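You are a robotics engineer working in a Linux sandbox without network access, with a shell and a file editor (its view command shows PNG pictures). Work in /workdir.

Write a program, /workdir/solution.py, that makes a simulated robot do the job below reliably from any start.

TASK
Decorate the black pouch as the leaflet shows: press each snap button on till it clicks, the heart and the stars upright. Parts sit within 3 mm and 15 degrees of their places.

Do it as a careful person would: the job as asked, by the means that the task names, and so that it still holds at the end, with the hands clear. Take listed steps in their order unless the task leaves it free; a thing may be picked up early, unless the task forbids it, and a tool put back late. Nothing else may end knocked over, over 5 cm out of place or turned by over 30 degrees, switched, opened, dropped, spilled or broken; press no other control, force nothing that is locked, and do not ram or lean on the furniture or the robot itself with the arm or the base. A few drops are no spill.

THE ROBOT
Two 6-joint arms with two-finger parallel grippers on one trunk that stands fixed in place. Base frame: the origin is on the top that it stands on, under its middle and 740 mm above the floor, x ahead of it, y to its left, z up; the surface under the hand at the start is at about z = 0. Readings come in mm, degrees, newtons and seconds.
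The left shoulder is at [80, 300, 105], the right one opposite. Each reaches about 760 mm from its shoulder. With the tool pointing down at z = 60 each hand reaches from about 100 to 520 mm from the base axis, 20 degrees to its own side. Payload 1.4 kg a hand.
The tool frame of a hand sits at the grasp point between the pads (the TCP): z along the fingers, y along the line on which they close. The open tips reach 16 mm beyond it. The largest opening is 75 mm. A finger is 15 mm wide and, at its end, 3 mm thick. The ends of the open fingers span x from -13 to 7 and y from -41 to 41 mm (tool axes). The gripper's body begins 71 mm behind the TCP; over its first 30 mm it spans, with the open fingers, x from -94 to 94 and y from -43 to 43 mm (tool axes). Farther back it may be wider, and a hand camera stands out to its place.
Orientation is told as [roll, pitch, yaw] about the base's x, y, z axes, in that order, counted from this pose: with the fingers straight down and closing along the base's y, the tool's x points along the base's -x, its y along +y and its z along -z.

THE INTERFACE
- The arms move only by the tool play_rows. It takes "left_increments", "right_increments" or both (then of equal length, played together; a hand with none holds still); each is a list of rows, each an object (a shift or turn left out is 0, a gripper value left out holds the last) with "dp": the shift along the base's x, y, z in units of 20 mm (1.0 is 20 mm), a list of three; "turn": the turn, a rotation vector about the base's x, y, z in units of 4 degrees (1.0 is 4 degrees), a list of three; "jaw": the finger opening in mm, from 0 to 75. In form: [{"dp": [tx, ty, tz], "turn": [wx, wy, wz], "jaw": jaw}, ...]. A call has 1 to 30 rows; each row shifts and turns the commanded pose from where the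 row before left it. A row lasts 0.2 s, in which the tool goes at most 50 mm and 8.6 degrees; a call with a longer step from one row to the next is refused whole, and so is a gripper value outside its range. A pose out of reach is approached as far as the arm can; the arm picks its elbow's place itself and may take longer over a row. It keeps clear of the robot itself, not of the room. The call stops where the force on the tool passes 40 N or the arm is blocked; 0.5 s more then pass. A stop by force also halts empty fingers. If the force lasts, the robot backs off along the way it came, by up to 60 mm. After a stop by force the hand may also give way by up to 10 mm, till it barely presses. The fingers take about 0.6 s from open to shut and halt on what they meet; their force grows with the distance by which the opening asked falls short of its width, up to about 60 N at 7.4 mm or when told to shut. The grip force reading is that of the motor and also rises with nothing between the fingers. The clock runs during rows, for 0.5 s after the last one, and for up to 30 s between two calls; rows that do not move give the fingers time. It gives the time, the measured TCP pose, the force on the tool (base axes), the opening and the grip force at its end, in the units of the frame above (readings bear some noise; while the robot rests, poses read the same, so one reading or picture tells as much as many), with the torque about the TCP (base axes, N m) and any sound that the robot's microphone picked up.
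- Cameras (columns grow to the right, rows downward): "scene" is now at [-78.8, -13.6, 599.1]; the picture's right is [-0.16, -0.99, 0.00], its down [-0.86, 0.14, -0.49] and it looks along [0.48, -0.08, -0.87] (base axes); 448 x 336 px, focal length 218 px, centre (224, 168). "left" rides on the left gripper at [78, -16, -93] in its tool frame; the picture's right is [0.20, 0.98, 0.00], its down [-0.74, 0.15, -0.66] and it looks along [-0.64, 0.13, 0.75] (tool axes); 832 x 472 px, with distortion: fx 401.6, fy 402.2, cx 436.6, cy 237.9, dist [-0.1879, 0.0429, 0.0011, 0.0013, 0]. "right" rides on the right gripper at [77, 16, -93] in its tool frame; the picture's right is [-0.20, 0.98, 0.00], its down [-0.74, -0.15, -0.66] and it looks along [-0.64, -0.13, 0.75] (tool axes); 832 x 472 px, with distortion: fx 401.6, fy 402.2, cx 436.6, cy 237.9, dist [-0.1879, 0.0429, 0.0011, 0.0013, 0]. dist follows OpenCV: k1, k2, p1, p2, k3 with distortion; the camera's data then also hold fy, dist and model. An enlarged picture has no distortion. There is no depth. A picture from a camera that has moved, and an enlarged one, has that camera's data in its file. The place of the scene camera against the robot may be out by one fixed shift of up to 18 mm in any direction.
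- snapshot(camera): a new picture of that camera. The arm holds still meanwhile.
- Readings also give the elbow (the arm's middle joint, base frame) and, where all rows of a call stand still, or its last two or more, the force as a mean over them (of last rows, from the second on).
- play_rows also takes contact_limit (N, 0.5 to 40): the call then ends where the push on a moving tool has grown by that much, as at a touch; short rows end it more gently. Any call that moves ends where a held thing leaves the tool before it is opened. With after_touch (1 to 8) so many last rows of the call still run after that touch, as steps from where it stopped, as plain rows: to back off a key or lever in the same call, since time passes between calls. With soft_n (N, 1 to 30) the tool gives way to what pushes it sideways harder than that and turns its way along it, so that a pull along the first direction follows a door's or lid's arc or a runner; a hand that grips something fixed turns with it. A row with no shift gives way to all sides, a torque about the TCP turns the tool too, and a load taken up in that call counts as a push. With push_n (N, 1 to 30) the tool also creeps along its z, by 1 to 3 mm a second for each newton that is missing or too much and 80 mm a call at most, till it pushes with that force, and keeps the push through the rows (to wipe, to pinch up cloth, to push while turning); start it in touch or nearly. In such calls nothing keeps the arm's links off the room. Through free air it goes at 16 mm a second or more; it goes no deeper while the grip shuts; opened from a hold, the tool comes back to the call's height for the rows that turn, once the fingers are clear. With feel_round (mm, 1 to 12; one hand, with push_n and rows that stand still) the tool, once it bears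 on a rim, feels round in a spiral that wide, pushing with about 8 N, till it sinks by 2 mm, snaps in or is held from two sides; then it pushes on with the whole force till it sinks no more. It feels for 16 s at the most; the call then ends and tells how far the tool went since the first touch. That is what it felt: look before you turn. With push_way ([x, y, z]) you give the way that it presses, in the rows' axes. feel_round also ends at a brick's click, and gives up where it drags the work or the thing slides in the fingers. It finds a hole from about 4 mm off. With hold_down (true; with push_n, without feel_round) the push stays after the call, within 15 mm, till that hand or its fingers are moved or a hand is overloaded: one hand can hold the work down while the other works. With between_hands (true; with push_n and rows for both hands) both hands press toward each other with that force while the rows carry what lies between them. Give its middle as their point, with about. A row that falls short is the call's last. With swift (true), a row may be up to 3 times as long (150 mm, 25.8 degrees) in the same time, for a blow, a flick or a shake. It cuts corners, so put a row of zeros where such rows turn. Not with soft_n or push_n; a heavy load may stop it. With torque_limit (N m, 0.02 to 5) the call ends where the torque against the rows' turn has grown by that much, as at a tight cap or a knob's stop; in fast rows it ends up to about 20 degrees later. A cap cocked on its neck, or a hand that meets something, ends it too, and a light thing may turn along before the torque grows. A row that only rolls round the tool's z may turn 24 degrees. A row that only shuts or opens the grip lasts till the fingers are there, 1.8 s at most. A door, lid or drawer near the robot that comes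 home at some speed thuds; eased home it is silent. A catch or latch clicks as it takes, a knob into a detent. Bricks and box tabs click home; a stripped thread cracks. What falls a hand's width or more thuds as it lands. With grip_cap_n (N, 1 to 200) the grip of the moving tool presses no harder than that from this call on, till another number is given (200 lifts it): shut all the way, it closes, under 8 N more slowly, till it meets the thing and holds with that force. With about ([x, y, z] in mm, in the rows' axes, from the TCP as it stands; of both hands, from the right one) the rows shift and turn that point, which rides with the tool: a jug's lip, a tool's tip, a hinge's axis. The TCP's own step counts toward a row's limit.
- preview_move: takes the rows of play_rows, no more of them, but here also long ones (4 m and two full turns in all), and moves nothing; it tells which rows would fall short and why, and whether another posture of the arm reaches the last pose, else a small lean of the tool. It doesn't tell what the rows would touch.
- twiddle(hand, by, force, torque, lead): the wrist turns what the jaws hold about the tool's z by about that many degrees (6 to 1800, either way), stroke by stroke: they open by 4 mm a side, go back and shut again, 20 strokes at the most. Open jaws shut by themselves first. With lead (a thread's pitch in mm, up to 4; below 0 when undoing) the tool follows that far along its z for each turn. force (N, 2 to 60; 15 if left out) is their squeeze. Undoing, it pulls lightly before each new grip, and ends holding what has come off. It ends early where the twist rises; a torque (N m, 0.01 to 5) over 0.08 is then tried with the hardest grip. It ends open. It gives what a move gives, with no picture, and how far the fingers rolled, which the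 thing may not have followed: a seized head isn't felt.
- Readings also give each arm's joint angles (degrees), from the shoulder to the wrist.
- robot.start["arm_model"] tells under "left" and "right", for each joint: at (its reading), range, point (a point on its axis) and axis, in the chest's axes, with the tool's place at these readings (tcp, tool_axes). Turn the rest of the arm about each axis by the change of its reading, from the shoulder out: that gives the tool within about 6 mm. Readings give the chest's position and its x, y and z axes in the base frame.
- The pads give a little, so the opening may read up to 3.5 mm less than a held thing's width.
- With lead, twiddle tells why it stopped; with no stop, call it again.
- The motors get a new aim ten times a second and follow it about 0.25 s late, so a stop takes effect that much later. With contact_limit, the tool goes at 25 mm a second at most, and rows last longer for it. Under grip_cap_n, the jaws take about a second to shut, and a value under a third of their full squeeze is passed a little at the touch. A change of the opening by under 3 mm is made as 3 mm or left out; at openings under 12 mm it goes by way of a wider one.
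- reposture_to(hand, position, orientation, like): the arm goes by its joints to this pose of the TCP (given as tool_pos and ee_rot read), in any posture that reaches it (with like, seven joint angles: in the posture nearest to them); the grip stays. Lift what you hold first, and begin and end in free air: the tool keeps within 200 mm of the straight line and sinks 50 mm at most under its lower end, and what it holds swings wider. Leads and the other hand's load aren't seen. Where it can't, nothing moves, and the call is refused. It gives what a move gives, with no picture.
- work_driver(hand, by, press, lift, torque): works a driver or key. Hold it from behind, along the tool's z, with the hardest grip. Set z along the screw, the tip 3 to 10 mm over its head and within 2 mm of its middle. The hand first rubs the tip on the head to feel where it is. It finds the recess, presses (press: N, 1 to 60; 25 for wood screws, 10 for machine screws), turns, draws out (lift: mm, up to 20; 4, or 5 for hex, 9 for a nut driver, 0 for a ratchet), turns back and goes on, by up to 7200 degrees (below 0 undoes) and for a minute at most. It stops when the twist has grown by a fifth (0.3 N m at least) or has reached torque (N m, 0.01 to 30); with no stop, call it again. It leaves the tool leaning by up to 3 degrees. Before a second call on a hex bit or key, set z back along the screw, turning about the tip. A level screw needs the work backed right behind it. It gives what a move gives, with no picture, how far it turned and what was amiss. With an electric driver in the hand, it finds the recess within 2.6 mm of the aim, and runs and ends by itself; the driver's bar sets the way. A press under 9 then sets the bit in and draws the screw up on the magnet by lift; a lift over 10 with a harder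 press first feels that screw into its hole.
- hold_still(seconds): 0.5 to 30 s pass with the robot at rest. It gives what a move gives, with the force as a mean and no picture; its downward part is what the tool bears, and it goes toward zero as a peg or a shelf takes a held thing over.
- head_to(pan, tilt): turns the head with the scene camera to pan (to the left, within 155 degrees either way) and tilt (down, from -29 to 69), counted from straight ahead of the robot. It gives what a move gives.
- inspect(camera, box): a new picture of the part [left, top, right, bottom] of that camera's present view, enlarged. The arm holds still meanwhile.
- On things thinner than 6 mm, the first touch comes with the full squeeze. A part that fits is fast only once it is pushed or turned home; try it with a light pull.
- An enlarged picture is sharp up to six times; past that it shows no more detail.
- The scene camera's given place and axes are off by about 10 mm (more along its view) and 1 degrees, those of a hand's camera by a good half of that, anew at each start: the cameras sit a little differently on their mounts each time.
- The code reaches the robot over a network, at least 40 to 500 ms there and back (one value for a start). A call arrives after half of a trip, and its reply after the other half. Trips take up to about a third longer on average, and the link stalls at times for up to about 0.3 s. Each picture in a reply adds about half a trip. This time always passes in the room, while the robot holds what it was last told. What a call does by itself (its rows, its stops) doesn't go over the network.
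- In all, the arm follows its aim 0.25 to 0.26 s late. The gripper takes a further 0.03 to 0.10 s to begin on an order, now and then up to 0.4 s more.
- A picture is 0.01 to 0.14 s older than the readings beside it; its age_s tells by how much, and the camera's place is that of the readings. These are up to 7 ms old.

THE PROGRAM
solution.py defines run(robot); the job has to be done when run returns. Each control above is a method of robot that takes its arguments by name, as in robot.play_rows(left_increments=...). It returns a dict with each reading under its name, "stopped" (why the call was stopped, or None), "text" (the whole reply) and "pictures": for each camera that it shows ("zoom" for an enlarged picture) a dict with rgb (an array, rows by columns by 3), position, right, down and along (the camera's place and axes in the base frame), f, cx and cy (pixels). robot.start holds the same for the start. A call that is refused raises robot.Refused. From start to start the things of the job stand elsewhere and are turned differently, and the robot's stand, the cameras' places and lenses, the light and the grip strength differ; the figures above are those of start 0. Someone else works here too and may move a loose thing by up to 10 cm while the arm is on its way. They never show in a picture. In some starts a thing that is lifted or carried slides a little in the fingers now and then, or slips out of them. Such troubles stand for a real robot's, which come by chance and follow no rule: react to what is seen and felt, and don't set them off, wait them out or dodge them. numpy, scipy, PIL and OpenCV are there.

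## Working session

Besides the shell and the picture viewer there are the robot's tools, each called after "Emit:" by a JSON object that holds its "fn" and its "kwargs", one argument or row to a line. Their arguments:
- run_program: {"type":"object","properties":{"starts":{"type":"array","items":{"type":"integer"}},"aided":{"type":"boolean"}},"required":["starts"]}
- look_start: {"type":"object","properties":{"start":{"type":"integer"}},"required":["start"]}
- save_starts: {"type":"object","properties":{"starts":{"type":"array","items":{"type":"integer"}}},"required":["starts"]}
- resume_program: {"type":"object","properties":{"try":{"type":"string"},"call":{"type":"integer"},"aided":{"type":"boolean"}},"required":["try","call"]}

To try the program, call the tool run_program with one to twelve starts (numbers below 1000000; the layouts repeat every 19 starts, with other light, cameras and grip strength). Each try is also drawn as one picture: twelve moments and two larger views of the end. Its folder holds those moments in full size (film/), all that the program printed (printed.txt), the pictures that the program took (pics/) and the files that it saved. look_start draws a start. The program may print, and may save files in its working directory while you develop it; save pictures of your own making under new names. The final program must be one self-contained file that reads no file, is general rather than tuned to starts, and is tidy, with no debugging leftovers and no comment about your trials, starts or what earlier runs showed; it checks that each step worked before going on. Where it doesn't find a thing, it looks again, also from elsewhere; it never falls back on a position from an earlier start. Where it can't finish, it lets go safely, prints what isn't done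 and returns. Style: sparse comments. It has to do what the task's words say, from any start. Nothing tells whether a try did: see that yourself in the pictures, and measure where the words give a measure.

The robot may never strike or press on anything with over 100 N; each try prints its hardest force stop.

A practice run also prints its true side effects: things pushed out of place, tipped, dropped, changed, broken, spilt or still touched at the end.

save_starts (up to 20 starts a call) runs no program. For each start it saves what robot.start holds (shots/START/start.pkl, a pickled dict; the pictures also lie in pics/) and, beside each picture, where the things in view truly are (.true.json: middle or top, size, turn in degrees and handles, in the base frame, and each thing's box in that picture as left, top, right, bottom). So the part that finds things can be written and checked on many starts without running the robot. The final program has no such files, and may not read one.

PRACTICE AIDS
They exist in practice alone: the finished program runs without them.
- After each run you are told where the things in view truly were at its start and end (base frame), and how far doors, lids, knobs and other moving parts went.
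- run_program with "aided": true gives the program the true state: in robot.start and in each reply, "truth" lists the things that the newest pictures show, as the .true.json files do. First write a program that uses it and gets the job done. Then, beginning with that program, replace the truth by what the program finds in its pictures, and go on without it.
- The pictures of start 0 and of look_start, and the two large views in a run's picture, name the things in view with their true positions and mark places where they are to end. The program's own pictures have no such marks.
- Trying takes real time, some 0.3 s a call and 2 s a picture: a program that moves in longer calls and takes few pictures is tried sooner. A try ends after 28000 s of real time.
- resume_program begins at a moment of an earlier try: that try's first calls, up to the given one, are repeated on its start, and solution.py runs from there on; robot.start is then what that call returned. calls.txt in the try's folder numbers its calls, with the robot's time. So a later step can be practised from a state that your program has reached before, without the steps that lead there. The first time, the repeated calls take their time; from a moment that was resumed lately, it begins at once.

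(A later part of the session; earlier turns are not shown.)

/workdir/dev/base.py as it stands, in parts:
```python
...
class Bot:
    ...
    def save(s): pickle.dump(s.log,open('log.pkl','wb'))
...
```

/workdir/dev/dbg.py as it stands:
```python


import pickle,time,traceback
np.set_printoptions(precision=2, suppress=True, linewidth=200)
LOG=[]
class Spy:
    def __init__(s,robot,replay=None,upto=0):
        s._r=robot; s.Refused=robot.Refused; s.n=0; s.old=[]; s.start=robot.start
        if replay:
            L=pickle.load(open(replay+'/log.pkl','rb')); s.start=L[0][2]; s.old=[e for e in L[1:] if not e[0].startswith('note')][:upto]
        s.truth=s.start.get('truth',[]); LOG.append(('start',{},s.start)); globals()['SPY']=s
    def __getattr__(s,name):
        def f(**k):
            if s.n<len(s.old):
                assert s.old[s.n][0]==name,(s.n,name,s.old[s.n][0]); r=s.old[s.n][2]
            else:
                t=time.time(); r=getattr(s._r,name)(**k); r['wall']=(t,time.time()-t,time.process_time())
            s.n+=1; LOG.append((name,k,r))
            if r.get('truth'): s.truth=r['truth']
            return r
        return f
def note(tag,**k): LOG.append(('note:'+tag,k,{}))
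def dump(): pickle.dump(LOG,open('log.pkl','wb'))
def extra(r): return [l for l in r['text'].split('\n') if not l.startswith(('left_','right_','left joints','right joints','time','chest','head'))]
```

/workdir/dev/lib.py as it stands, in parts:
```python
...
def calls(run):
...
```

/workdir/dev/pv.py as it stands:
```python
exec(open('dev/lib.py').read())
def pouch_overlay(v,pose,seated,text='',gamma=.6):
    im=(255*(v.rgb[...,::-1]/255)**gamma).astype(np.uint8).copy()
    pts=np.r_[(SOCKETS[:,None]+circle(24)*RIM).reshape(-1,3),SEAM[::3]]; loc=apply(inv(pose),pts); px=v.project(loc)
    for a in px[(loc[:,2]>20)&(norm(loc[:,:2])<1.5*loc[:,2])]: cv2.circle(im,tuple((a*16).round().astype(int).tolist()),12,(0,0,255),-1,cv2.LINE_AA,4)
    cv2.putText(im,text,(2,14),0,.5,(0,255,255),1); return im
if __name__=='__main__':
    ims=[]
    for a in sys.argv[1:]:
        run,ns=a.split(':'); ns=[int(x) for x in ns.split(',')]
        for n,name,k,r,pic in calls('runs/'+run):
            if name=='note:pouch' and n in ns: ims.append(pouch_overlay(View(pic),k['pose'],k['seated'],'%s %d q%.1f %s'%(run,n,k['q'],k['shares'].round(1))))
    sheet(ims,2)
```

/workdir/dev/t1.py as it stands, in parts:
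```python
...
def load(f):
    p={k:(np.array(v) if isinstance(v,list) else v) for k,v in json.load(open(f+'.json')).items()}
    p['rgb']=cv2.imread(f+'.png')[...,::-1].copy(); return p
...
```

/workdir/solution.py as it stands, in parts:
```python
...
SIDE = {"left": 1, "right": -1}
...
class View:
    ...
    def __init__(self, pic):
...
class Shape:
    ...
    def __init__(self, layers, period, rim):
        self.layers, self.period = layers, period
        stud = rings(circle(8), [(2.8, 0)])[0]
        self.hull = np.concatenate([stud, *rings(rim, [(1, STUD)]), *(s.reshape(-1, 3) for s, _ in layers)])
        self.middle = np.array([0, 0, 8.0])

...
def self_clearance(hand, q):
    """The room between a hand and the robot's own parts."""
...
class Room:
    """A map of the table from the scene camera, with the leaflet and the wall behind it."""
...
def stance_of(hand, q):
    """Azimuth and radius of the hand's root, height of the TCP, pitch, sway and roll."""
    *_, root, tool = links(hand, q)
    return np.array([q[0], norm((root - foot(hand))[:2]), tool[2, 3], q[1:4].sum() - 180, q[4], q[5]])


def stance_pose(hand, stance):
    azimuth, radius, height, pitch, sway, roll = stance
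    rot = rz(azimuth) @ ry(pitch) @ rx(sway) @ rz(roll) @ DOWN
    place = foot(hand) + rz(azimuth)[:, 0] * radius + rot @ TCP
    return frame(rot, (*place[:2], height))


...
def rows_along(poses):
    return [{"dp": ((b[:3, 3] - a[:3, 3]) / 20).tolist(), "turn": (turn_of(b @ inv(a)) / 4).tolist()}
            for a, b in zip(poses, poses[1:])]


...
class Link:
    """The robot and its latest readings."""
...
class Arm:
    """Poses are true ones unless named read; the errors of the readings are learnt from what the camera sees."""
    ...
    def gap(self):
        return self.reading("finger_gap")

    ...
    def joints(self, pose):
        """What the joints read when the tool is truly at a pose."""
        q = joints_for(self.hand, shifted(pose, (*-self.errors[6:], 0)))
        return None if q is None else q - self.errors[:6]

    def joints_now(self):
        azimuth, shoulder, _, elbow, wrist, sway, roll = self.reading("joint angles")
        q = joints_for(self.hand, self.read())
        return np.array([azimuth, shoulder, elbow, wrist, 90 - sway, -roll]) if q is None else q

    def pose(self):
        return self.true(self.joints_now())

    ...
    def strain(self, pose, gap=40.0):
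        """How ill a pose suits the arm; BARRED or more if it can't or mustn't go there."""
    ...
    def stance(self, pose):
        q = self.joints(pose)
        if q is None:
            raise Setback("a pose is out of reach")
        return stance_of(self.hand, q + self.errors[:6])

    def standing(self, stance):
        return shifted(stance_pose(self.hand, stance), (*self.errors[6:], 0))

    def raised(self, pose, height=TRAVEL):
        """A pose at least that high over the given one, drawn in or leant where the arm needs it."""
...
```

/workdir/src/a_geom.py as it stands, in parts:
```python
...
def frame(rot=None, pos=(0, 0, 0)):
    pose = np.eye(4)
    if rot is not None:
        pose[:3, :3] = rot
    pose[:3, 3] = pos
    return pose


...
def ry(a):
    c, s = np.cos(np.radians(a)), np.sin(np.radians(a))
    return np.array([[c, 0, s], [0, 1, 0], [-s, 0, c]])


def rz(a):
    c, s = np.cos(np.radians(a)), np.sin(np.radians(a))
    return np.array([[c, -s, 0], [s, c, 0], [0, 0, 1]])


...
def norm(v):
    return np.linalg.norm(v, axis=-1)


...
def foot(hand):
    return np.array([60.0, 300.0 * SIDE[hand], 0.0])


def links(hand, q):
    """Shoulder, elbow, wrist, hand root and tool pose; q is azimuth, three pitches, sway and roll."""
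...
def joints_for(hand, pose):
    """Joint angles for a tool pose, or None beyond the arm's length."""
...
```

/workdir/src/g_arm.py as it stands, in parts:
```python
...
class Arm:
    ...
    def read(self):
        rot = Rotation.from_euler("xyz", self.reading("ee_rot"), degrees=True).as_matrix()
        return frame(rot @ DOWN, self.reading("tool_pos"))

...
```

```bash
cd /workdir
python dev/rep.py runs/019_start0 512 545 | cut -c1-200; python dev/rep.py runs/019_start11 195 226 | cut -c1-200; python - <<'EOF'
import os; os.chdir('/workdir')
exec(open('dev/lib.py').read())
for run,a,b in (('runs/019_start0',528,542),('runs/019_start11',218,222)):
  for n,name,k,r,pic in calls(run):
    if a<=n<=b and name=='play_rows':
        h=[x for x in k if 'incr' in x][0][:-11]; print(n,h,len(k[h+'_increments']),r[h+'_tool_pos'],r[h+'_joint angles'],[l[:250] for l in r['text'].split('\n') if not l.startswith(('left_','right_','left j','right j','time','chest','head ','stops so'))])
EOF
```

```text
517 measure l purple 0.91 ('[366.7 216.1 -3.1]', 2)
517 grasp l 24.3 tilt 0 q [-12 21 103 54 1 30]
521 fit 1.0 d [-1.2 0.2 0.9] [-1 -0.9 0] at [-0.3 -0.2 33.1] gap 33.3
526 fit 0.93 d [-0.3 -0.7 0.3] [0 -0.1 0] at [0.5 -0.9 14.1] gap 33.3
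530 shut [-0.4 -0.9 -0.3] 18.2
532 fit 0.96 d [-1.7 0.9 2.6] [-0.7 0.5 0] at [-1.2 1.3 16.3] gap 18.2
535 fit 0.97 d [0.2 -0.1 -0.1] [0.2 0.2 0] at [-1.1 1.2 16.1] gap 18.2
220 measure l red 0.92 ('[128.8 412.4 -2.4]', 3)
220 grasp l 4.9 tilt 9 q [74 -13 142 56 -3 34]
221 STOP None
225 measure l orange 0.92 ('[227.7 124.7 -0.6]', 2)
225 grasp l 0.2 tilt 0 q [-45 6 123 49 0 9]
528 left 1 [361.9, 220.2, 19.1] [11.6, 19.5, 0.0, 105.9, 53.0, 91.8, 31.1] []
529 left 1 [362.0, 220.0, 19.1] [11.6, 19.5, 0.0, 105.9, 53.0, 91.8, 31.5] []
530 left 2 [362.1, 219.5, 19.2] [11.6, 19.4, 0.0, 105.9, 53.0, 91.8, 31.8] []
531 left 3 [361.2, 219.7, 30.0] [11.6, 18.8, 0.0, 104.2, 55.7, 91.8, 31.9] []
533 left 6 [362.1, 219.5, 66.6] [11.6, 16.9, 0.0, 98.1, 63.7, 91.8, 31.9] []
534 left 14 [150.0, 14.1, 67.3] [64.5, 4.4, 0.0, 113.2, 61.7, 90.5, 101.5] []
536 left 7 [146.2, 14.3, 31.5] [65.0, 6.3, 0.0, 119.8, 52.9, 90.2, 102.0] []
537 left 2 [146.7, 14.4, 25.3] [64.8, 7.1, 0.0, 120.4, 51.8, 89.9, 101.8] []
538 left 2 [145.5, 14.6, 24.1] [64.8, 7.1, 0.0, 120.7, 51.6, 89.7, 101.9] []
539 left 3 [145.5, 15.5, 42.4] [64.8, 5.5, 0.0, 118.0, 56.0, 89.7, 101.9] []
540 left 3 [145.7, 16.0, 64.7] [64.7, 4.0, 0.0, 114.3, 61.2, 89.7, 101.8] []
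541 left 2 [145.6, 14.9, 67.1] [64.8, 4.1, 0.0, 113.8, 61.7, 89.7, 101.8] []
218 left 10 [131.0, 413.5, 68.6] [-67.4, -18.8, 0.0, 133.6, 67.8, 89.4, 27.1] []
221 left 6 [129.6, 413.1, 68.5] [-69.1, -18.7, 0.0, 133.8, 68.2, 88.8, 28.7] ["left hand out of reach, approached as far as the arm can: row 3 (row 3: the arm would meet the robot's body; short by 3.0 mm and 4.0 degrees)"]
222 left 2 [129.4, 413.1, 68.5] [-69.3, -18.7, 0.0, 133.8, 68.2, 88.6, 28.7] []
```

```bash
cd /workdir && cat > dev/replay.py <<'EOF'
"replay a run offline with its own solution.py; on the n-th call or a Setback matching text, drop into a snippet"
import sys,pickle
run,snippet=sys.argv[1],sys.argv[2]
src=open(run+'/solution.py').read()
G={'__name__':'x'}; exec(compile(src,run+'/solution.py','exec'),G)
L=[e for e in pickle.load(open(run+'/log.pkl','rb')) if not e[0].startswith('note')]
class Done(BaseException): pass
class Fake:
    Refused=type('Refused',(Exception,),{}); start=L[0][2]; n=0
    def __getattr__(s,name):
        def f(**k):
            Fake.n+=1
            if Fake.n>=len(L) or Fake.n==G.get('STOP_AT'): hook(); raise Done()
            assert L[Fake.n][0]==name,(Fake.n,name,L[Fake.n][0])
            if 'refused' in L[Fake.n][2]: raise Fake.Refused(L[Fake.n][2]['refused'])
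            return dict(L[Fake.n][2])
        return f
def hook():
    f=sys._getframe(1); st={}
    while f:
        st.setdefault(f.f_code.co_name,f.f_locals); f=f.f_back
    print(Fake.n,list(st)); G['st']=st; exec(open(snippet).read() if snippet.endswith('.py') else snippet,G)
G['dump']=lambda:None
when=sys.argv[3]
if when.isdigit(): G['STOP_AT']=int(when)
else:
    def init(s,*a):
        Exception.__init__(s,*a)
        if when in str(a[0]) and Fake.n>=int(sys.argv[4] if len(sys.argv)>4 else 0): hook(); raise Done()
    G['Setback'].__init__=init
try: G['run'](Fake())
except Done: pass
EOF
cat > /tmp/s.py <<'EOF'
a=st['travel']['self']; goal=st['travel']['goal']
A,B=a.stance(a.pose()),a.stance(a.raised(goal)); print(A,B,a.strain(a.pose(),a.gap()),a.strain(goal,a.gap()),a.errors)
for s in np.linspace(A,B,8):
    p=a.standing(s); q=a.joints(p); print(s,a.strain(p,a.gap()),self_clearance(a.hand,q))
print(st['travel']['stances'],st['travel']['worst'],st['examine']['place'])
EOF
python dev/replay.py runs/019_start0 /tmp/s.py "no clear way"
```

```text
0 ok 90; 1 ok 143; 2 ok 202; 3 ok 249; 4 ok 281; 5 ok 340; 6 ok 368; 7 the teal button doesn't snap in 480
8 ok 512; 540 ['init', 'travel', 'examine', 'do_step', 'run', '<module>']
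[-64.98 285.04  63.03  -0.2    0.12 101.09] [-72.74 353.63  64.     0.     0.     0.88] 0.0 0.0 [-0.31  0.49 -0.23 -0.09  0.45 -0.69  7.51 -5.51]
[-64.98 285.04  63.03  -0.2    0.12 101.09] 0.0 32.80433196041463
[-66.09 294.84  63.17  -0.17   0.1   86.77] 3.77852223332412 7.706062903489183
[-67.2  304.64  63.31  -0.14   0.08  72.45] 110.31552978651925 -10.315529786519257
[-68.31 314.44  63.45  -0.11   0.07  58.14] 114.549456230445 -14.549456230445003
[-69.42 324.24  63.58  -0.09   0.05  43.82] 103.33781482130428 -3.3378148213042778
[-70.52 334.04  63.72  -0.06   0.03  29.51] 0.29971458232129783 16.537546636725352
[-71.63 343.83  63.86  -0.03   0.02  15.19] 0.0 39.529131410801426
[-72.74 353.63  64.     0.     0.     0.88] 0.0 45.69278243588917
[array([-64.98, 285.04,  63.03,  -0.2 ,   0.12, 101.09]), array([-64.98, 300.  ,  64.  ,   0.  ,   0.  ,   0.  ]), array([-72.74, 300.  ,  64.  ,   0.  ,   0.  ,   0.  ]), array([-72.74, 353.63,  64.  ,   0.  ,   0.  ,   0.88])] 104.90938605196749 [155.    10.     8.01]
```

```bash
cd /workdir && cat > dev/e11.py <<'EOF'
def run(robot):
    import re
    link=Link(robot); room=Room(); out=[]
    rng=np.random.default_rng(int(abs(robot.start['left_tool_pos'][2])*10))
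    arms=[Arm(link,room,h) for h in SIDE]
    t0=time.time()
    for i in range(700):
        arm=arms[i%2]; h=arm.hand; sd=SIDE[h]
        z=rng.choice([12,35,64,rng.uniform(10,130)]); pitch=np.clip(rng.normal(0,17),-42,42); sway=np.clip(rng.normal(0,9),-28,28); roll=rng.uniform(-115,115); gap=float(rng.choice([20,33,40,75]))
        if i%10<7:
            az=rng.uniform(-100,125)*sd
            S=[np.array([az,r,z,pitch,sway,roll]) for r in np.linspace(290,80,22)+rng.uniform(0,10)]
        else:
            r=rng.uniform(200,430)
            S=[np.array([az*sd,r,z,pitch,sway,roll]) for az in np.linspace(-50,-113,22)+rng.uniform(0,3)]
        a=stance_of(h,arm.joints_now()); mid=np.array([a[0],290,100,0,0,0]); mid2=np.array([S[0][0],min(S[0][1],290),100,0,0,S[0][5]])
        S=[mid,*np.linspace(mid,mid2,7)[1:]]+S
        rows=rows_along([arm.read()]+[stance_pose(h,s) for s in S]); rows[0]['jaw']=gap
        try: text=robot.preview_move(**{h+'_increments':rows})['text']
        except robot.Refused as e: text='refused '+str(e)
        out.append((h,gap,S,text))
    pickle.dump(out,open('self.pkl','wb')); print(time.time()-t0); print([o[3][:200] for o in out[:3]])
EOF
cat src/[a-w]_*.py dev/dbg.py dev/e11.py > solution.py
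```

```text
(no output)
```

Emit:
{"fn": "run_program", "kwargs": {
  "starts": [5,9],
  "aided": true
}}

```text
start 5: the program ran to its end; ended at 77 s after 700 calls; force stops 0; side effects: none; picture: runs/020_start5/film.png
truly, at the start (base frame, mm): leather pouch middle [305.0, -40.0, 7.0], turned -90.0 degrees; round snap button middle [180.0, 17.0, 8.0], turned 18.0 degrees; star snap button middle [411.0, -7.0, 6.0], turned 50.0 degrees; round snap button middle [411.0, -58.0, 8.0], turned 132.0 degrees; round snap button middle [210.0, 279.0, 8.0], turned 152.0 degrees; round snap button middle [81.0, 111.0, 8.0], turned 132.0 degrees; round snap button middle [416.0, -150.0, 8.0], turned 22.0 degrees; round snap button middle [209.0, -152.0, 8.0], turned 116.0 degrees; heart snap button middle [423.0, -228.0, 7.0], turned 61.0 degrees; star snap button middle [83.0, -134.0, 6.0], turned 127.0 degrees; round snap button middle [161.0, -33.0, 8.0], turned -36.0 degrees; spare snap button middle [318.0, -260.0, 17.0], turned -90.0 degrees; spare snap button middle [318.0, 224.0, 17.0], turned -90.0 degrees; button board middle [295.0, -260.0, 6.0], turned -90.0 degrees; button board middle [295.0, 180.0, 6.0], turned -90.0 degrees; leaflet middle [567.0, -14.0, 133.0], turned -90.0 degrees
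truly, at the end (base frame, mm): leather pouch middle [305.0, -40.0, 7.0], turned -90.0 degrees; round snap button middle [180.0, 17.0, 8.0], turned 18.0 degrees; star snap button middle [411.0, -7.0, 6.0], turned 50.0 degrees; round snap button middle [411.0, -58.0, 8.0], turned 132.0 degrees; round snap button middle [210.0, 279.0, 8.0], turned 152.0 degrees; round snap button middle [81.0, 111.0, 8.0], turned 132.0 degrees; round snap button middle [416.0, -150.0, 8.0], turned 22.0 degrees; round snap button middle [209.0, -152.0, 8.0], turned 116.0 degrees; heart snap button middle [423.0, -228.0, 7.0], turned 61.0 degrees; star snap button middle [83.0, -134.0, 6.0], turned 127.0 degrees; round snap button middle [161.0, -33.0, 8.0], turned -36.0 degrees; spare snap button middle [318.0, -260.0, 17.0], turned -90.0 degrees; spare snap button middle [318.0, 224.0, 17.0], turned -90.0 degrees; button board middle [295.0, -260.0, 6.0], turned -90.0 degrees; button board middle [295.0, 180.0, 6.0], turned -90.0 degrees; leaflet middle [567.0, -14.0, 133.0], turned -90.0 degrees
438.2587957382202
["left hand would fall short: row 22, 23, 24, 25, 26, 27, 28, 29 (row 22: the arm would meet the robot's body; short by 11.0 mm and 0.0 degrees; no clear posture reaches the last pose from here)", "right hand would fall short: row 26, 27, 28, 29 (row 26: the arm would meet the robot's body; short by 8.0 mm and 0.0 degrees; no clear posture reaches the last pose from here)", "left hand would fall short: row 25, 26, 27, 28, 29 (row 25: the arm would meet the robot's body; short by 8.0 mm and 0.0 degrees; no clear posture reaches the last pose from here)"]

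start 9: the program ran to its end; ended at 75 s after 700 calls; force stops 0; side effects: none; picture: runs/020_start9/film.png
truly, at the start (base frame, mm): leather pouch middle [305.0, 60.0, 7.0], turned -90.0 degrees; star snap button middle [396.0, 228.0, 6.0], turned -25.0 degrees; round snap button middle [139.0, 136.0, 8.0], turned 41.0 degrees; round snap button middle [69.0, 148.0, 8.0], turned 43.0 degrees; round snap button middle [398.0, 183.0, 8.0], turned -7.0 degrees; round snap button middle [422.0, -60.0, 8.0], turned -22.0 degrees; round snap button middle [352.0, -261.0, 8.0], turned 120.0 degrees; heart snap button middle [183.0, -126.0, 7.0], turned 14.0 degrees; star snap button middle [397.0, -126.0, 6.0], turned 57.0 degrees; spare snap button middle [318.0, 324.0, 17.0], turned -90.0 degrees; button board middle [295.0, 280.0, 6.0], turned -90.0 degrees; button board middle [295.0, -160.0, 6.0], turned -90.0 degrees; leaflet middle [572.0, 129.0, 133.0], turned -88.0 degrees; suede tassel middle [649.0, -270.0, 305.0], turned -96.0 degrees; suede tassel middle [649.0, -360.0, 305.0], turned -91.0 degrees; suede tassel middle [649.0, -450.0, 305.0], turned -86.0 degrees
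truly, at the end (base frame, mm): leather pouch middle [305.0, 60.0, 7.0], turned -90.0 degrees; star snap button middle [396.0, 228.0, 6.0], turned -25.0 degrees; round snap button middle [139.0, 136.0, 8.0], turned 41.0 degrees; round snap button middle [69.0, 148.0, 8.0], turned 43.0 degrees; round snap button middle [398.0, 183.0, 8.0], turned -7.0 degrees; round snap button middle [422.0, -60.0, 8.0], turned -22.0 degrees; round snap button middle [352.0, -261.0, 8.0], turned 120.0 degrees; heart snap button middle [183.0, -126.0, 7.0], turned 14.0 degrees; star snap button middle [397.0, -126.0, 6.0], turned 57.0 degrees; spare snap button middle [318.0, 324.0, 17.0], turned -90.0 degrees; button board middle [295.0, 280.0, 6.0], turned -90.0 degrees; button board middle [295.0, -160.0, 6.0], turned -90.0 degrees; leaflet middle [572.0, 129.0, 133.0], turned -88.0 degrees; suede tassel middle [649.0, -270.0, 305.0], turned -96.0 degrees; suede tassel middle [649.0, -360.0, 305.0], turned -91.0 degrees; suede tassel middle [649.0, -450.0, 305.0], turned -86.0 degrees
421.04385781288147
["left hand would fall short: row 22, 23, 24, 25, 26, 27, 28, 29 (row 22: the arm would meet the robot's body; short by 8.0 mm and 0.0 degrees; no clear posture reaches the last pose from here)", "right hand would fall short: row 27, 28, 29 (row 27: the arm would meet the robot's body; short by 9.0 mm and 0.0 degrees; no clear posture reaches the last pose from here)", 'left hand would fall short: row 20, 21, 22, 23, 24, 25, 26, 27, 28, 29 (row 20: joint 4 at its end (1 is at the shoulder); short by 11.0 mm and 0.0 degrees; no clear posture reaches the last pose from']
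```

```bash
cd /workdir && cat > dev/t26.py <<'EOF'
exec(open('dev/lib.py').read())
import re,collections
D=[e for r in (5,9) for e in pickle.load(open(f'runs/020_start{r}/self.pkl','rb'))]
C=collections.Counter(); hit=[]; free=[]
for h,gap,S,text in D:
    m=re.search(r'\(row (\d+): ([^;]*); short by ([\d.]+) mm',text)
    if not m: C[text[:20]]+=1; k=len(S); why=''
    else: k=int(m[1])-1; why=m[2][:22]; C[why,k>7]+=1
    Q=[joints_for(h,stance_pose(h,s)) for s in S]
    if k>7:
        free+=[(h,gap,q) for q in Q[7:k] if q is not None]
        if 'body' in why and Q[k] is not None:
            d=norm((stance_pose(h,S[k])-stance_pose(h,S[k-1]))[:3,3]); t=np.clip(1-float(m[3])/d,0,1)
            hit.append((h,gap,Q[k-1]+t*(Q[k]-Q[k-1]),abs(S[k][0]-S[k-1][0])>0,t))
print(C); pickle.dump((hit,free),open('dev/self.pkl','wb'))
for pole in (0,1):
    c=np.array([self_clearance(h,q) for h,g,q,p,t in hit if p==pole]); print(pole,len(c),np.percentile(c,[0,5,25,50,75,95,100]))
EOF
python dev/t26.py
```

```text
Counter({('the arm would meet the', True): 1243, ('the arm would meet the', False): 65, 'every row is in reac': 41, ('joint 4 at its end (1 ', False): 26, ('joint 4 at its end (1 ', True): 25})Traceback (most recent call last):
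  File "/workdir/dev/t26.py", line 17, in <module>
    c=np.array([self_clearance(h,q) for h,g,q,p,t in hit if p==pole]); print(pole,len(c),np.percentile(c,[0,5,25,50,75,95,100]))
                                                                                         ~~~~~~~~~~~~~^^^^^^^^^^^^^^^^^^^^^^^^^
    return _quantile_unchecked(
        a, q, axis, out, overwrite_input, method, keepdims, weights)
    return _ureduce(a,
                    func=_quantile_ureduce_func,
    ...<5 lines>...
                    overwrite_input=overwrite_input,
                    method=method)
    r = func(a, **kwargs)
    result = _quantile(arr,
                       quantiles=q,
    ...<2 lines>...
                       out=out,
                       weights=wgt)
    slices_having_nans = np.isnan(arr[-1, ...])
                                  ~~~^^^^^^^^^
IndexError: index -1 is out of bounds for axis 0 with size 0
```

```bash
cd /workdir && sed -i "s/if 'body' in why/if 'meet' in why/" dev/t26.py && python dev/t26.py && cat > dev/t27.py <<'EOF'
exec(open('dev/lib.py').read())
hit,free=pickle.load(open('dev/self.pkl','rb'))
# where do radial sweeps stop, by azimuth / pitch / roll / height
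R=np.array([[*stance_of(h,q)*[SIDE[h],1,1,1,SIDE[h],SIDE[h]],g,p] for h,g,q,p,t in hit])
A=R[R[:,7]==0]
def table(sel,i,ei,j,ej):
    for a,b in zip(ei,ei[1:]):
        print('%5d'%((a+b)/2),' '.join('%3.0f-%3.0f'%tuple(np.percentile(x,[15,85])) if len(x:=A[sel&(A[:,i]>=a)&(A[:,i]<b)&(A[:,j]>=c)&(A[:,j]<d),1])>1 else '   .   ' for c,d in zip(ej,ej[1:])))
print('az x roll'); table((np.abs(A[:,3])<12),0,np.arange(-100,130,25),5,np.arange(-115,116,23))
print('pitch x roll'); table((np.abs(A[:,0])<50),3,np.arange(-42,43,12),5,np.arange(-115,116,23))
print('z x roll'); table((np.abs(A[:,0])<50)&(np.abs(A[:,3])<12),2,[0,20,50,80,140],5,np.arange(-115,116,23))
EOF
python dev/t27.py
```

```text
Counter({('the arm would meet the', True): 1243, ('the arm would meet the', False): 65, 'every row is in reac': 41, ('joint 4 at its end (1 ', False): 26, ('joint 4 at its end (1 ', True): 25})
0 845 [-56.58 -30.69 -18.57 -11.01  -2.21  21.12  45.19]
1 398 [-81.82 -61.91 -42.61 -27.53 -13.05   8.49  71.47]
az x roll
  -87    .       .    118-191 188-199 175-244 120-170    .       .       .    260-278
  -62 148-175 120-183 142-171 170-189 163-205 169-187 118-175 142-162 115-170 125-209
  -37 109-154 114-153 135-156 109-185 181-202 155-201 128-145 119-140 127-138 124-142
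  -12 116-137 115-150 127-142 147-166 182-210 146-186 122-147 124-138 104-144 129-143
   12 110-146 121-147 127-153 125-156 156-203 128-189 125-151 129-147 137-145 119-144
   37 132-145 112-132 134-149 132-161 187-212 135-171 137-161 125-129 118-142 108-146
   62    .       .    180-191 143-192 194-212 140-193  98-183 130-144 139-164 131-157
   87 141-146 116-171 156-171 163-204 183-207    .    138-177 161-191 146-185 137-150
  112 116-159 132-175 134-184 136-177 175-209 168-183 191-194 161-195 150-176 132-161
pitch x roll
  -36    .       .       .       .       .       .       .       .       .       .   
  -24  95-106  88-108  91- 99 108-144 162-175 172-183    .     96-104  97- 99  94- 95
  -12  94-115  98-116 105-138 102-174 181-192 141-180 105-126 115-130  95-119 113-127
    0 128-143 119-144 126-148 145-172 182-211 125-198 125-143 132-147 124-140 113-140
   12 139-162 146-169 149-176 166-194 188-217 140-187 155-170 157-182 144-164 143-151
   24 163-179 166-173 167-178 179-200 196-219 173-206 167-191 168-194 164-172 158-174
   36    .    180-183    .    219-222    .    197-231 189-217    .    182-183    .   
z x roll
   10 107-151 110-151 126-149 131-179 212-215 161-203 125-160 119-152 127-142 123-147
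   35 124-149 115-148 135-160 141-176 196-213 153-196 137-157 129-141 129-145 126-144
   65 124-136 119-133 140-155 128-161 182-193 126-176 124-143 127-137 123-145 118-146
  110    .    107-118 125-128    .    131-175    .    132-146    .       .     97-104
```

```bash
cd /workdir && cat > dev/t28.py <<'EOF'
exec(open('dev/lib.py').read())
hit,free=pickle.load(open('dev/self.pkl','rb'))
def prep(items):
    T=[];W=[];PL=[];SE=[];G=[]
    for h,g,q,*_ in items:
        if h=='right': q=q*[-1,1,1,1,-1,-1]
        sh,el,wr,root,tool=links('left',q); T.append(tool); W.append(frame(rz(q[0])@ry(q[1:4].sum()-180),root)); PL.append(rz(q[0])); SE.append((sh,el)); G.append(g)
    return [np.array(a) for a in (T,W,PL,SE,G)]
H=prep(hit); Fr=prep(free[::9]); F0=foot('left')
names=['cam','railA','railB','body','finger','motor','wrist']
# tool balls (x,y,z,r), finger ball y offset by gap/2, wrist-frame balls
x0=np.r_[78,-16,-93,20, -79,20,-87,25, -5,20,-87,25, -44,0,-130,38, -8,6,-25,18, 0,0,8,9, 58,0,0,35,  0,0,74,45,
         50,105, 45, 100,15,35, 0,0,0,-95,380,40, 60,40, 20,50]
def dists(x,D):
    T,W,PL,SE,G=D; b=x[:32].reshape(8,4); n=len(T); C=[];R=[]
    def add(P,p,r): C.append(np.einsum('nij,nj->ni',P[:,:3,:3],np.broadcast_to(p,(n,3)))+P[:,:3,3]); R.append(r)
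    add(T,b[0,:3],b[0,3])
    for k in (1,2):
        for s in (1,-1): add(T,b[k,:3]*[1,s,1],b[k,3])
    add(T,b[3,:3]*[1,0,1],b[3,3])
    for k in (4,5):
        for s in (1,-1): add(T,(b[k,:3]+np.outer(G/2,[0,1,0]))*[1,s,1],b[k,3])
    add(W,b[6,:3]*[1,0,1],b[6,3]); add(W,b[7,:3]*[1,0,1],b[7,3])
    C=np.stack(C,1); R=np.array(R); y=x[32:]
    def rod(a,b_,r):
        a=np.broadcast_to(a,(n,3))[:,None]; d=np.broadcast_to(b_,(n,3))[:,None]-a
        t=np.clip(((C-a)*d).sum(2)/(d*d).sum(2),0,1); return norm(C-a-t[...,None]*d)-r-R
    return np.stack([rod(F0,F0+[0,0,y[1]],y[0]),rod(SE[:,0],SE[:,1],y[2]),rod(F0+[0,-y[3],y[4]],F0+[0,y[3],y[4]],y[5]),
        rod([y[6],0,y[8]],[y[9],0,y[10]],y[11]),rod([0,-y[12],y[14]],[0,y[12],y[14]],y[13]),rod(SE[:,0]-PL[:,:,1]*y[14],SE[:,0]+PL[:,:,1]*y[14],y[15])],2)
def soft(x,D,T):
    d=dists(x,D).reshape(len(D[0]),-1); m=d.min(1); return m-T*np.log(np.exp(-(d-m[:,None])/T).sum(1))
x=x0.astype(float)
for T in (3,1,.3):
    r=least_squares(lambda x:np.r_[soft(x,H,T)/3,np.minimum(soft(x,Fr,T),0)/3,(x-x0)/25],x,loss='soft_l1',max_nfev=25); x=r.x
    print(T,np.percentile(soft(x,H,.01),[0,1,5,25,50,75,95,99,100]))
print(x[:32].reshape(8,4).round(),x[32:].round())
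d=dists(x,H); k=d.reshape(len(d),-1).argmin(1); print(np.bincount(k,minlength=d[0].size).reshape(d[0].shape))
np.save('/tmp/x.npy',x)
e=d.reshape(len(d),-1).min(1)
for i in np.argsort(-e)[:14]: h,g,q,p,t=hit[i]; print(round(e[i]),g,(stance_of(h,q)*[SIDE[h],1,1,1,SIDE[h],SIDE[h]]).round(),divmod(k[i],6),round(t,1),q[1:4].round())
EOF
time python dev/t28.py
```

```text
3 [-19.03 -13.01  -7.07  -2.17   0.53   3.33   7.47  14.12  79.33]
1 [-18.35 -14.05  -7.36  -2.48   0.27   2.82   6.89  14.58  79.64]
0.3 [-18.13 -14.38  -7.22  -2.41   0.28   2.8    6.81  14.37  79.53]
[[  85.  -19. -118.   16.]
 [ -74.   46.  -66.   24.]
 [  -9.   45.  -58.   26.]
 [ -37.    0. -155.   38.]
 [ -43.   61.    2.  -27.]
 [   7.   23.    6.    3.]
 [  77.    0.   -4.   29.]
 [ -14.   -0.  111.   58.]] [  36.  105.   45.   72.   41.   41.    5.    0.   80. -122.  371.   25.    2.   52.   27.   26.]
[[  0 149   6  65   0  10]
 [  0  38  22  37  10   0]
 [  0  49  34  75  43   0]
 [  0 119  56   2  10   1]
 [  0  93  70  24  16   0]
 [  0   1   0   2   0   0]
 [  0   8  10   0   1   0]
 [  0   4   7   1   7   0]
 [  0  13  76   1  28   2]
 [  0  11  61   3  42   1]
 [  0   0   0  18   0   0]
 [  0   0   0  17   0   0]]
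80 20.0 [-77. 412.  35. -22.  -8.  86.] (np.int64(3), np.int64(4)) 0.9 [29. 95. 35.]
77 40.0 [ -83.  428.   12.  -24.    1. -102.] (np.int64(2), np.int64(4)) 0.7 [33. 93. 29.]
63 40.0 [-90. 424.  35. -27.   2. -71.] (np.int64(11), np.int64(3)) 0.6 [30. 92. 31.]
54 33.0 [-85. 400.  12. -20.  11. 105.] (np.int64(3), np.int64(4)) 0.1 [ 28. 100.  32.]
51 33.0 [ -90.  417.   64.  -35.    8. -104.] (np.int64(11), np.int64(3)) 0.6 [27. 98. 20.]
42 33.0 [-89. 425.  35.  -7.   0. -97.] (np.int64(2), np.int64(4)) 0.0 [34. 81. 57.]
39 40.0 [-87. 419.  12.  -7. -10. -74.] (np.int64(2), np.int64(4)) 0.1 [34. 85. 54.]
33 75.0 [ -93.  422.   64.   -3.   -1. -106.] (np.int64(2), np.int64(3)) 0.6 [34. 75. 68.]
30 33.0 [-77. 391.  35. -34.  -8.  47.] (np.int64(0), np.int64(3)) 0.1 [ 22. 106.  18.]
20 75.0 [102. 222.  63.  29.   4.  21.] (np.int64(9), np.int64(2)) 0.4 [  3. 128.  78.]
16 40.0 [-108.  422.   95.   -4.   -2.  -87.] (np.int64(11), np.int64(3)) 0.3 [33. 68. 75.]
15 33.0 [-108.  420.  126.    0.  -10.   82.] (np.int64(1), np.int64(3)) 0.8 [35. 61. 84.]
14 20.0 [ 94. 148.  64.  -0.   8.  97.] (np.int64(8), np.int64(2)) 0.2 [-28. 138.  69.]
14 20.0 [ 85. 152.  64.   3.   3.  90.] (np.int64(6), np.int64(2)) 0.6 [-25. 138.  71.]
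real	0m41.378s
user	0m46.328s
sys	0m1.083s
```

```bash
cd /workdir && cat > dev/t28.py <<'EOF'
exec(open('dev/lib.py').read())
hit,free=pickle.load(open('dev/self.pkl','rb'))
def prep(items):
    T=[];W=[];SE=[]
    for h,g,q,*_ in items:
        if h=='right': q=q*[-1,1,1,1,-1,-1]
        sh,el,wr,root,tool=links('left',q); T.append(tool); W.append(frame(rz(q[0])@ry(q[1:4].sum()-180),root)); SE.append((sh,el,wr))
    return [np.array(a) for a in (T,W,SE)]
H=prep(hit); Fr=prep(free[::7]); F0=foot('left')
x0=np.r_[85,-19,-118,16, -74,46,-66,24, -9,45,-58,26, -37,0,-155,38, 0,40,6,8, 77,0,-4,29, 0,0,74,50,
         45, 72,41,41, 5,80,-122,371,25, 50,30, 45, 30,45]
def dists(x,D):
    T,W,SE=D; b=x[:28].reshape(7,4); n=len(T); C=[];R=[]
    def add(P,p,r): C.append(np.einsum('nij,nj->ni',P[:,:3,:3],np.broadcast_to(p,(n,3)))+P[:,:3,3]); R.append(r)
    add(T,b[0,:3],b[0,3]); add(T,b[3,:3]*[1,0,1],b[3,3])
    for k in (1,2,4):
        for s in (1,-1): add(T,b[k,:3]*[1,s,1],b[k,3])
    add(W,b[5,:3]*[1,0,1],b[5,3]); y=x[28:]
    for t in (0,.2,.4,.6): C.append(SE[:,2]*(1-t)+SE[:,1]*t); R.append(y[11] if t else b[6,3])
    C=np.stack(C,1); R=np.array(R)
    def rod(a,b_,r):
        a=np.broadcast_to(a,(n,3))[:,None]; d=np.broadcast_to(b_,(n,3))[:,None]-a
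        t=np.clip(((C-a)*d).sum(2)/(d*d).sum(2),0,1); return norm(C-a-t[...,None]*d)-r-R
    d=np.stack([rod(SE[:,0],SE[:,1],y[0]),rod(F0+[0,-y[1],y[2]],F0+[0,y[1],y[2]],y[3]),
        rod([y[4],0,y[5]],[y[6],0,y[7]],y[8]),rod([0,0,y[10]],[y[12]-30,0,y[10]+y[13]],y[9])],2)
    d[:,9:,0]=99
    return d
def soft(x,D,T):
    d=dists(x,D).reshape(len(D[0]),-1); m=d.min(1); return m-T*np.log(np.exp(-(d-m[:,None])/T).sum(1))
x=x0.astype(float)
for T in (3,1,.3):
    r=least_squares(lambda x:np.r_[soft(x,H,T)/3,np.minimum(soft(x,Fr,T),0)/3,(x-x0)/20],x,loss='soft_l1',max_nfev=25); x=r.x
    print(T,np.percentile(soft(x,H,.01),[0,1,5,25,50,75,95,99,100]))
print(x[:28].reshape(7,4).round(),x[28:].round())
d=dists(x,H); k=d.reshape(len(d),-1).argmin(1); print(np.bincount(k,minlength=d[0].size).reshape(d[0].shape).T)
e=d.reshape(len(d),-1).min(1)
for i in np.argsort(-e)[:10]: h,g,q,p,t=hit[i]; print(round(e[i]),g,(stance_of(h,q)*[SIDE[h],1,1,1,SIDE[h],SIDE[h]]).round(),divmod(int(k[i]),4),round(t,1),q[1:4].round())
EOF
time python dev/t28.py
```

```text
3 [-18.6   -9.6   -5.52  -1.73   0.4    2.89   6.8   11.49  79.65]
1 [-18.73  -9.78  -5.63  -2.07   0.14   2.62   6.47  11.12  79.58]
0.3 [-18.76  -9.84  -5.67  -2.11   0.08   2.62   6.45  11.    79.58]
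[[  85.  -19. -119.   17.]
 [ -71.   45.  -65.   25.]
 [  -8.   48.  -60.   23.]
 [ -36.    0. -155.   37.]
 [   0.   39.   -2.   12.]
 [  80.    0.   -7.   27.]
 [  -0.    0.   74.   56.]] [  45.   71.   42.   41.    8.   81. -121.  371.   23.   52.   29.   39.   24.    6.]
[[155   1  45  51 111  89  20  16   0   0   0   0   0]
 [  6   0  29  35  49  60  91  82   0   0   0   0   0]
 [ 61   1  31  77   0  16   1   6  18   7   6   6   0]
 [  1   0  15  47  11  13  31  55   0   0   0   0   0]]
80 20.0 [-77. 412.  35. -22.  -8.  86.] (4, 3) 0.9 [29. 95. 35.]
79 40.0 [ -83.  428.   12.  -24.    1. -102.] (3, 3) 0.7 [33. 93. 29.]
71 40.0 [-90. 424.  35. -27.   2. -71.] (11, 2) 0.6 [30. 92. 31.]
60 33.0 [ -90.  417.   64.  -35.    8. -104.] (9, 2) 0.6 [27. 98. 20.]
54 33.0 [-85. 400.  12. -20.  11. 105.] (4, 3) 0.1 [ 28. 100.  32.]
41 33.0 [-89. 425.  35.  -7.   0. -97.] (3, 3) 0.0 [34. 81. 57.]
37 40.0 [-87. 419.  12.  -7. -10. -74.] (3, 3) 0.1 [34. 85. 54.]
35 75.0 [ -93.  422.   64.   -3.   -1. -106.] (3, 2) 0.6 [34. 75. 68.]
31 33.0 [-77. 391.  35. -34.  -8.  47.] (0, 2) 0.1 [ 22. 106.  18.]
13 33.0 [-83. 413.  12. -23.   5.  34.] (0, 3) 0.1 [29. 95. 33.]
real	0m28.593s
user	0m33.637s
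sys	0m0.624s
```

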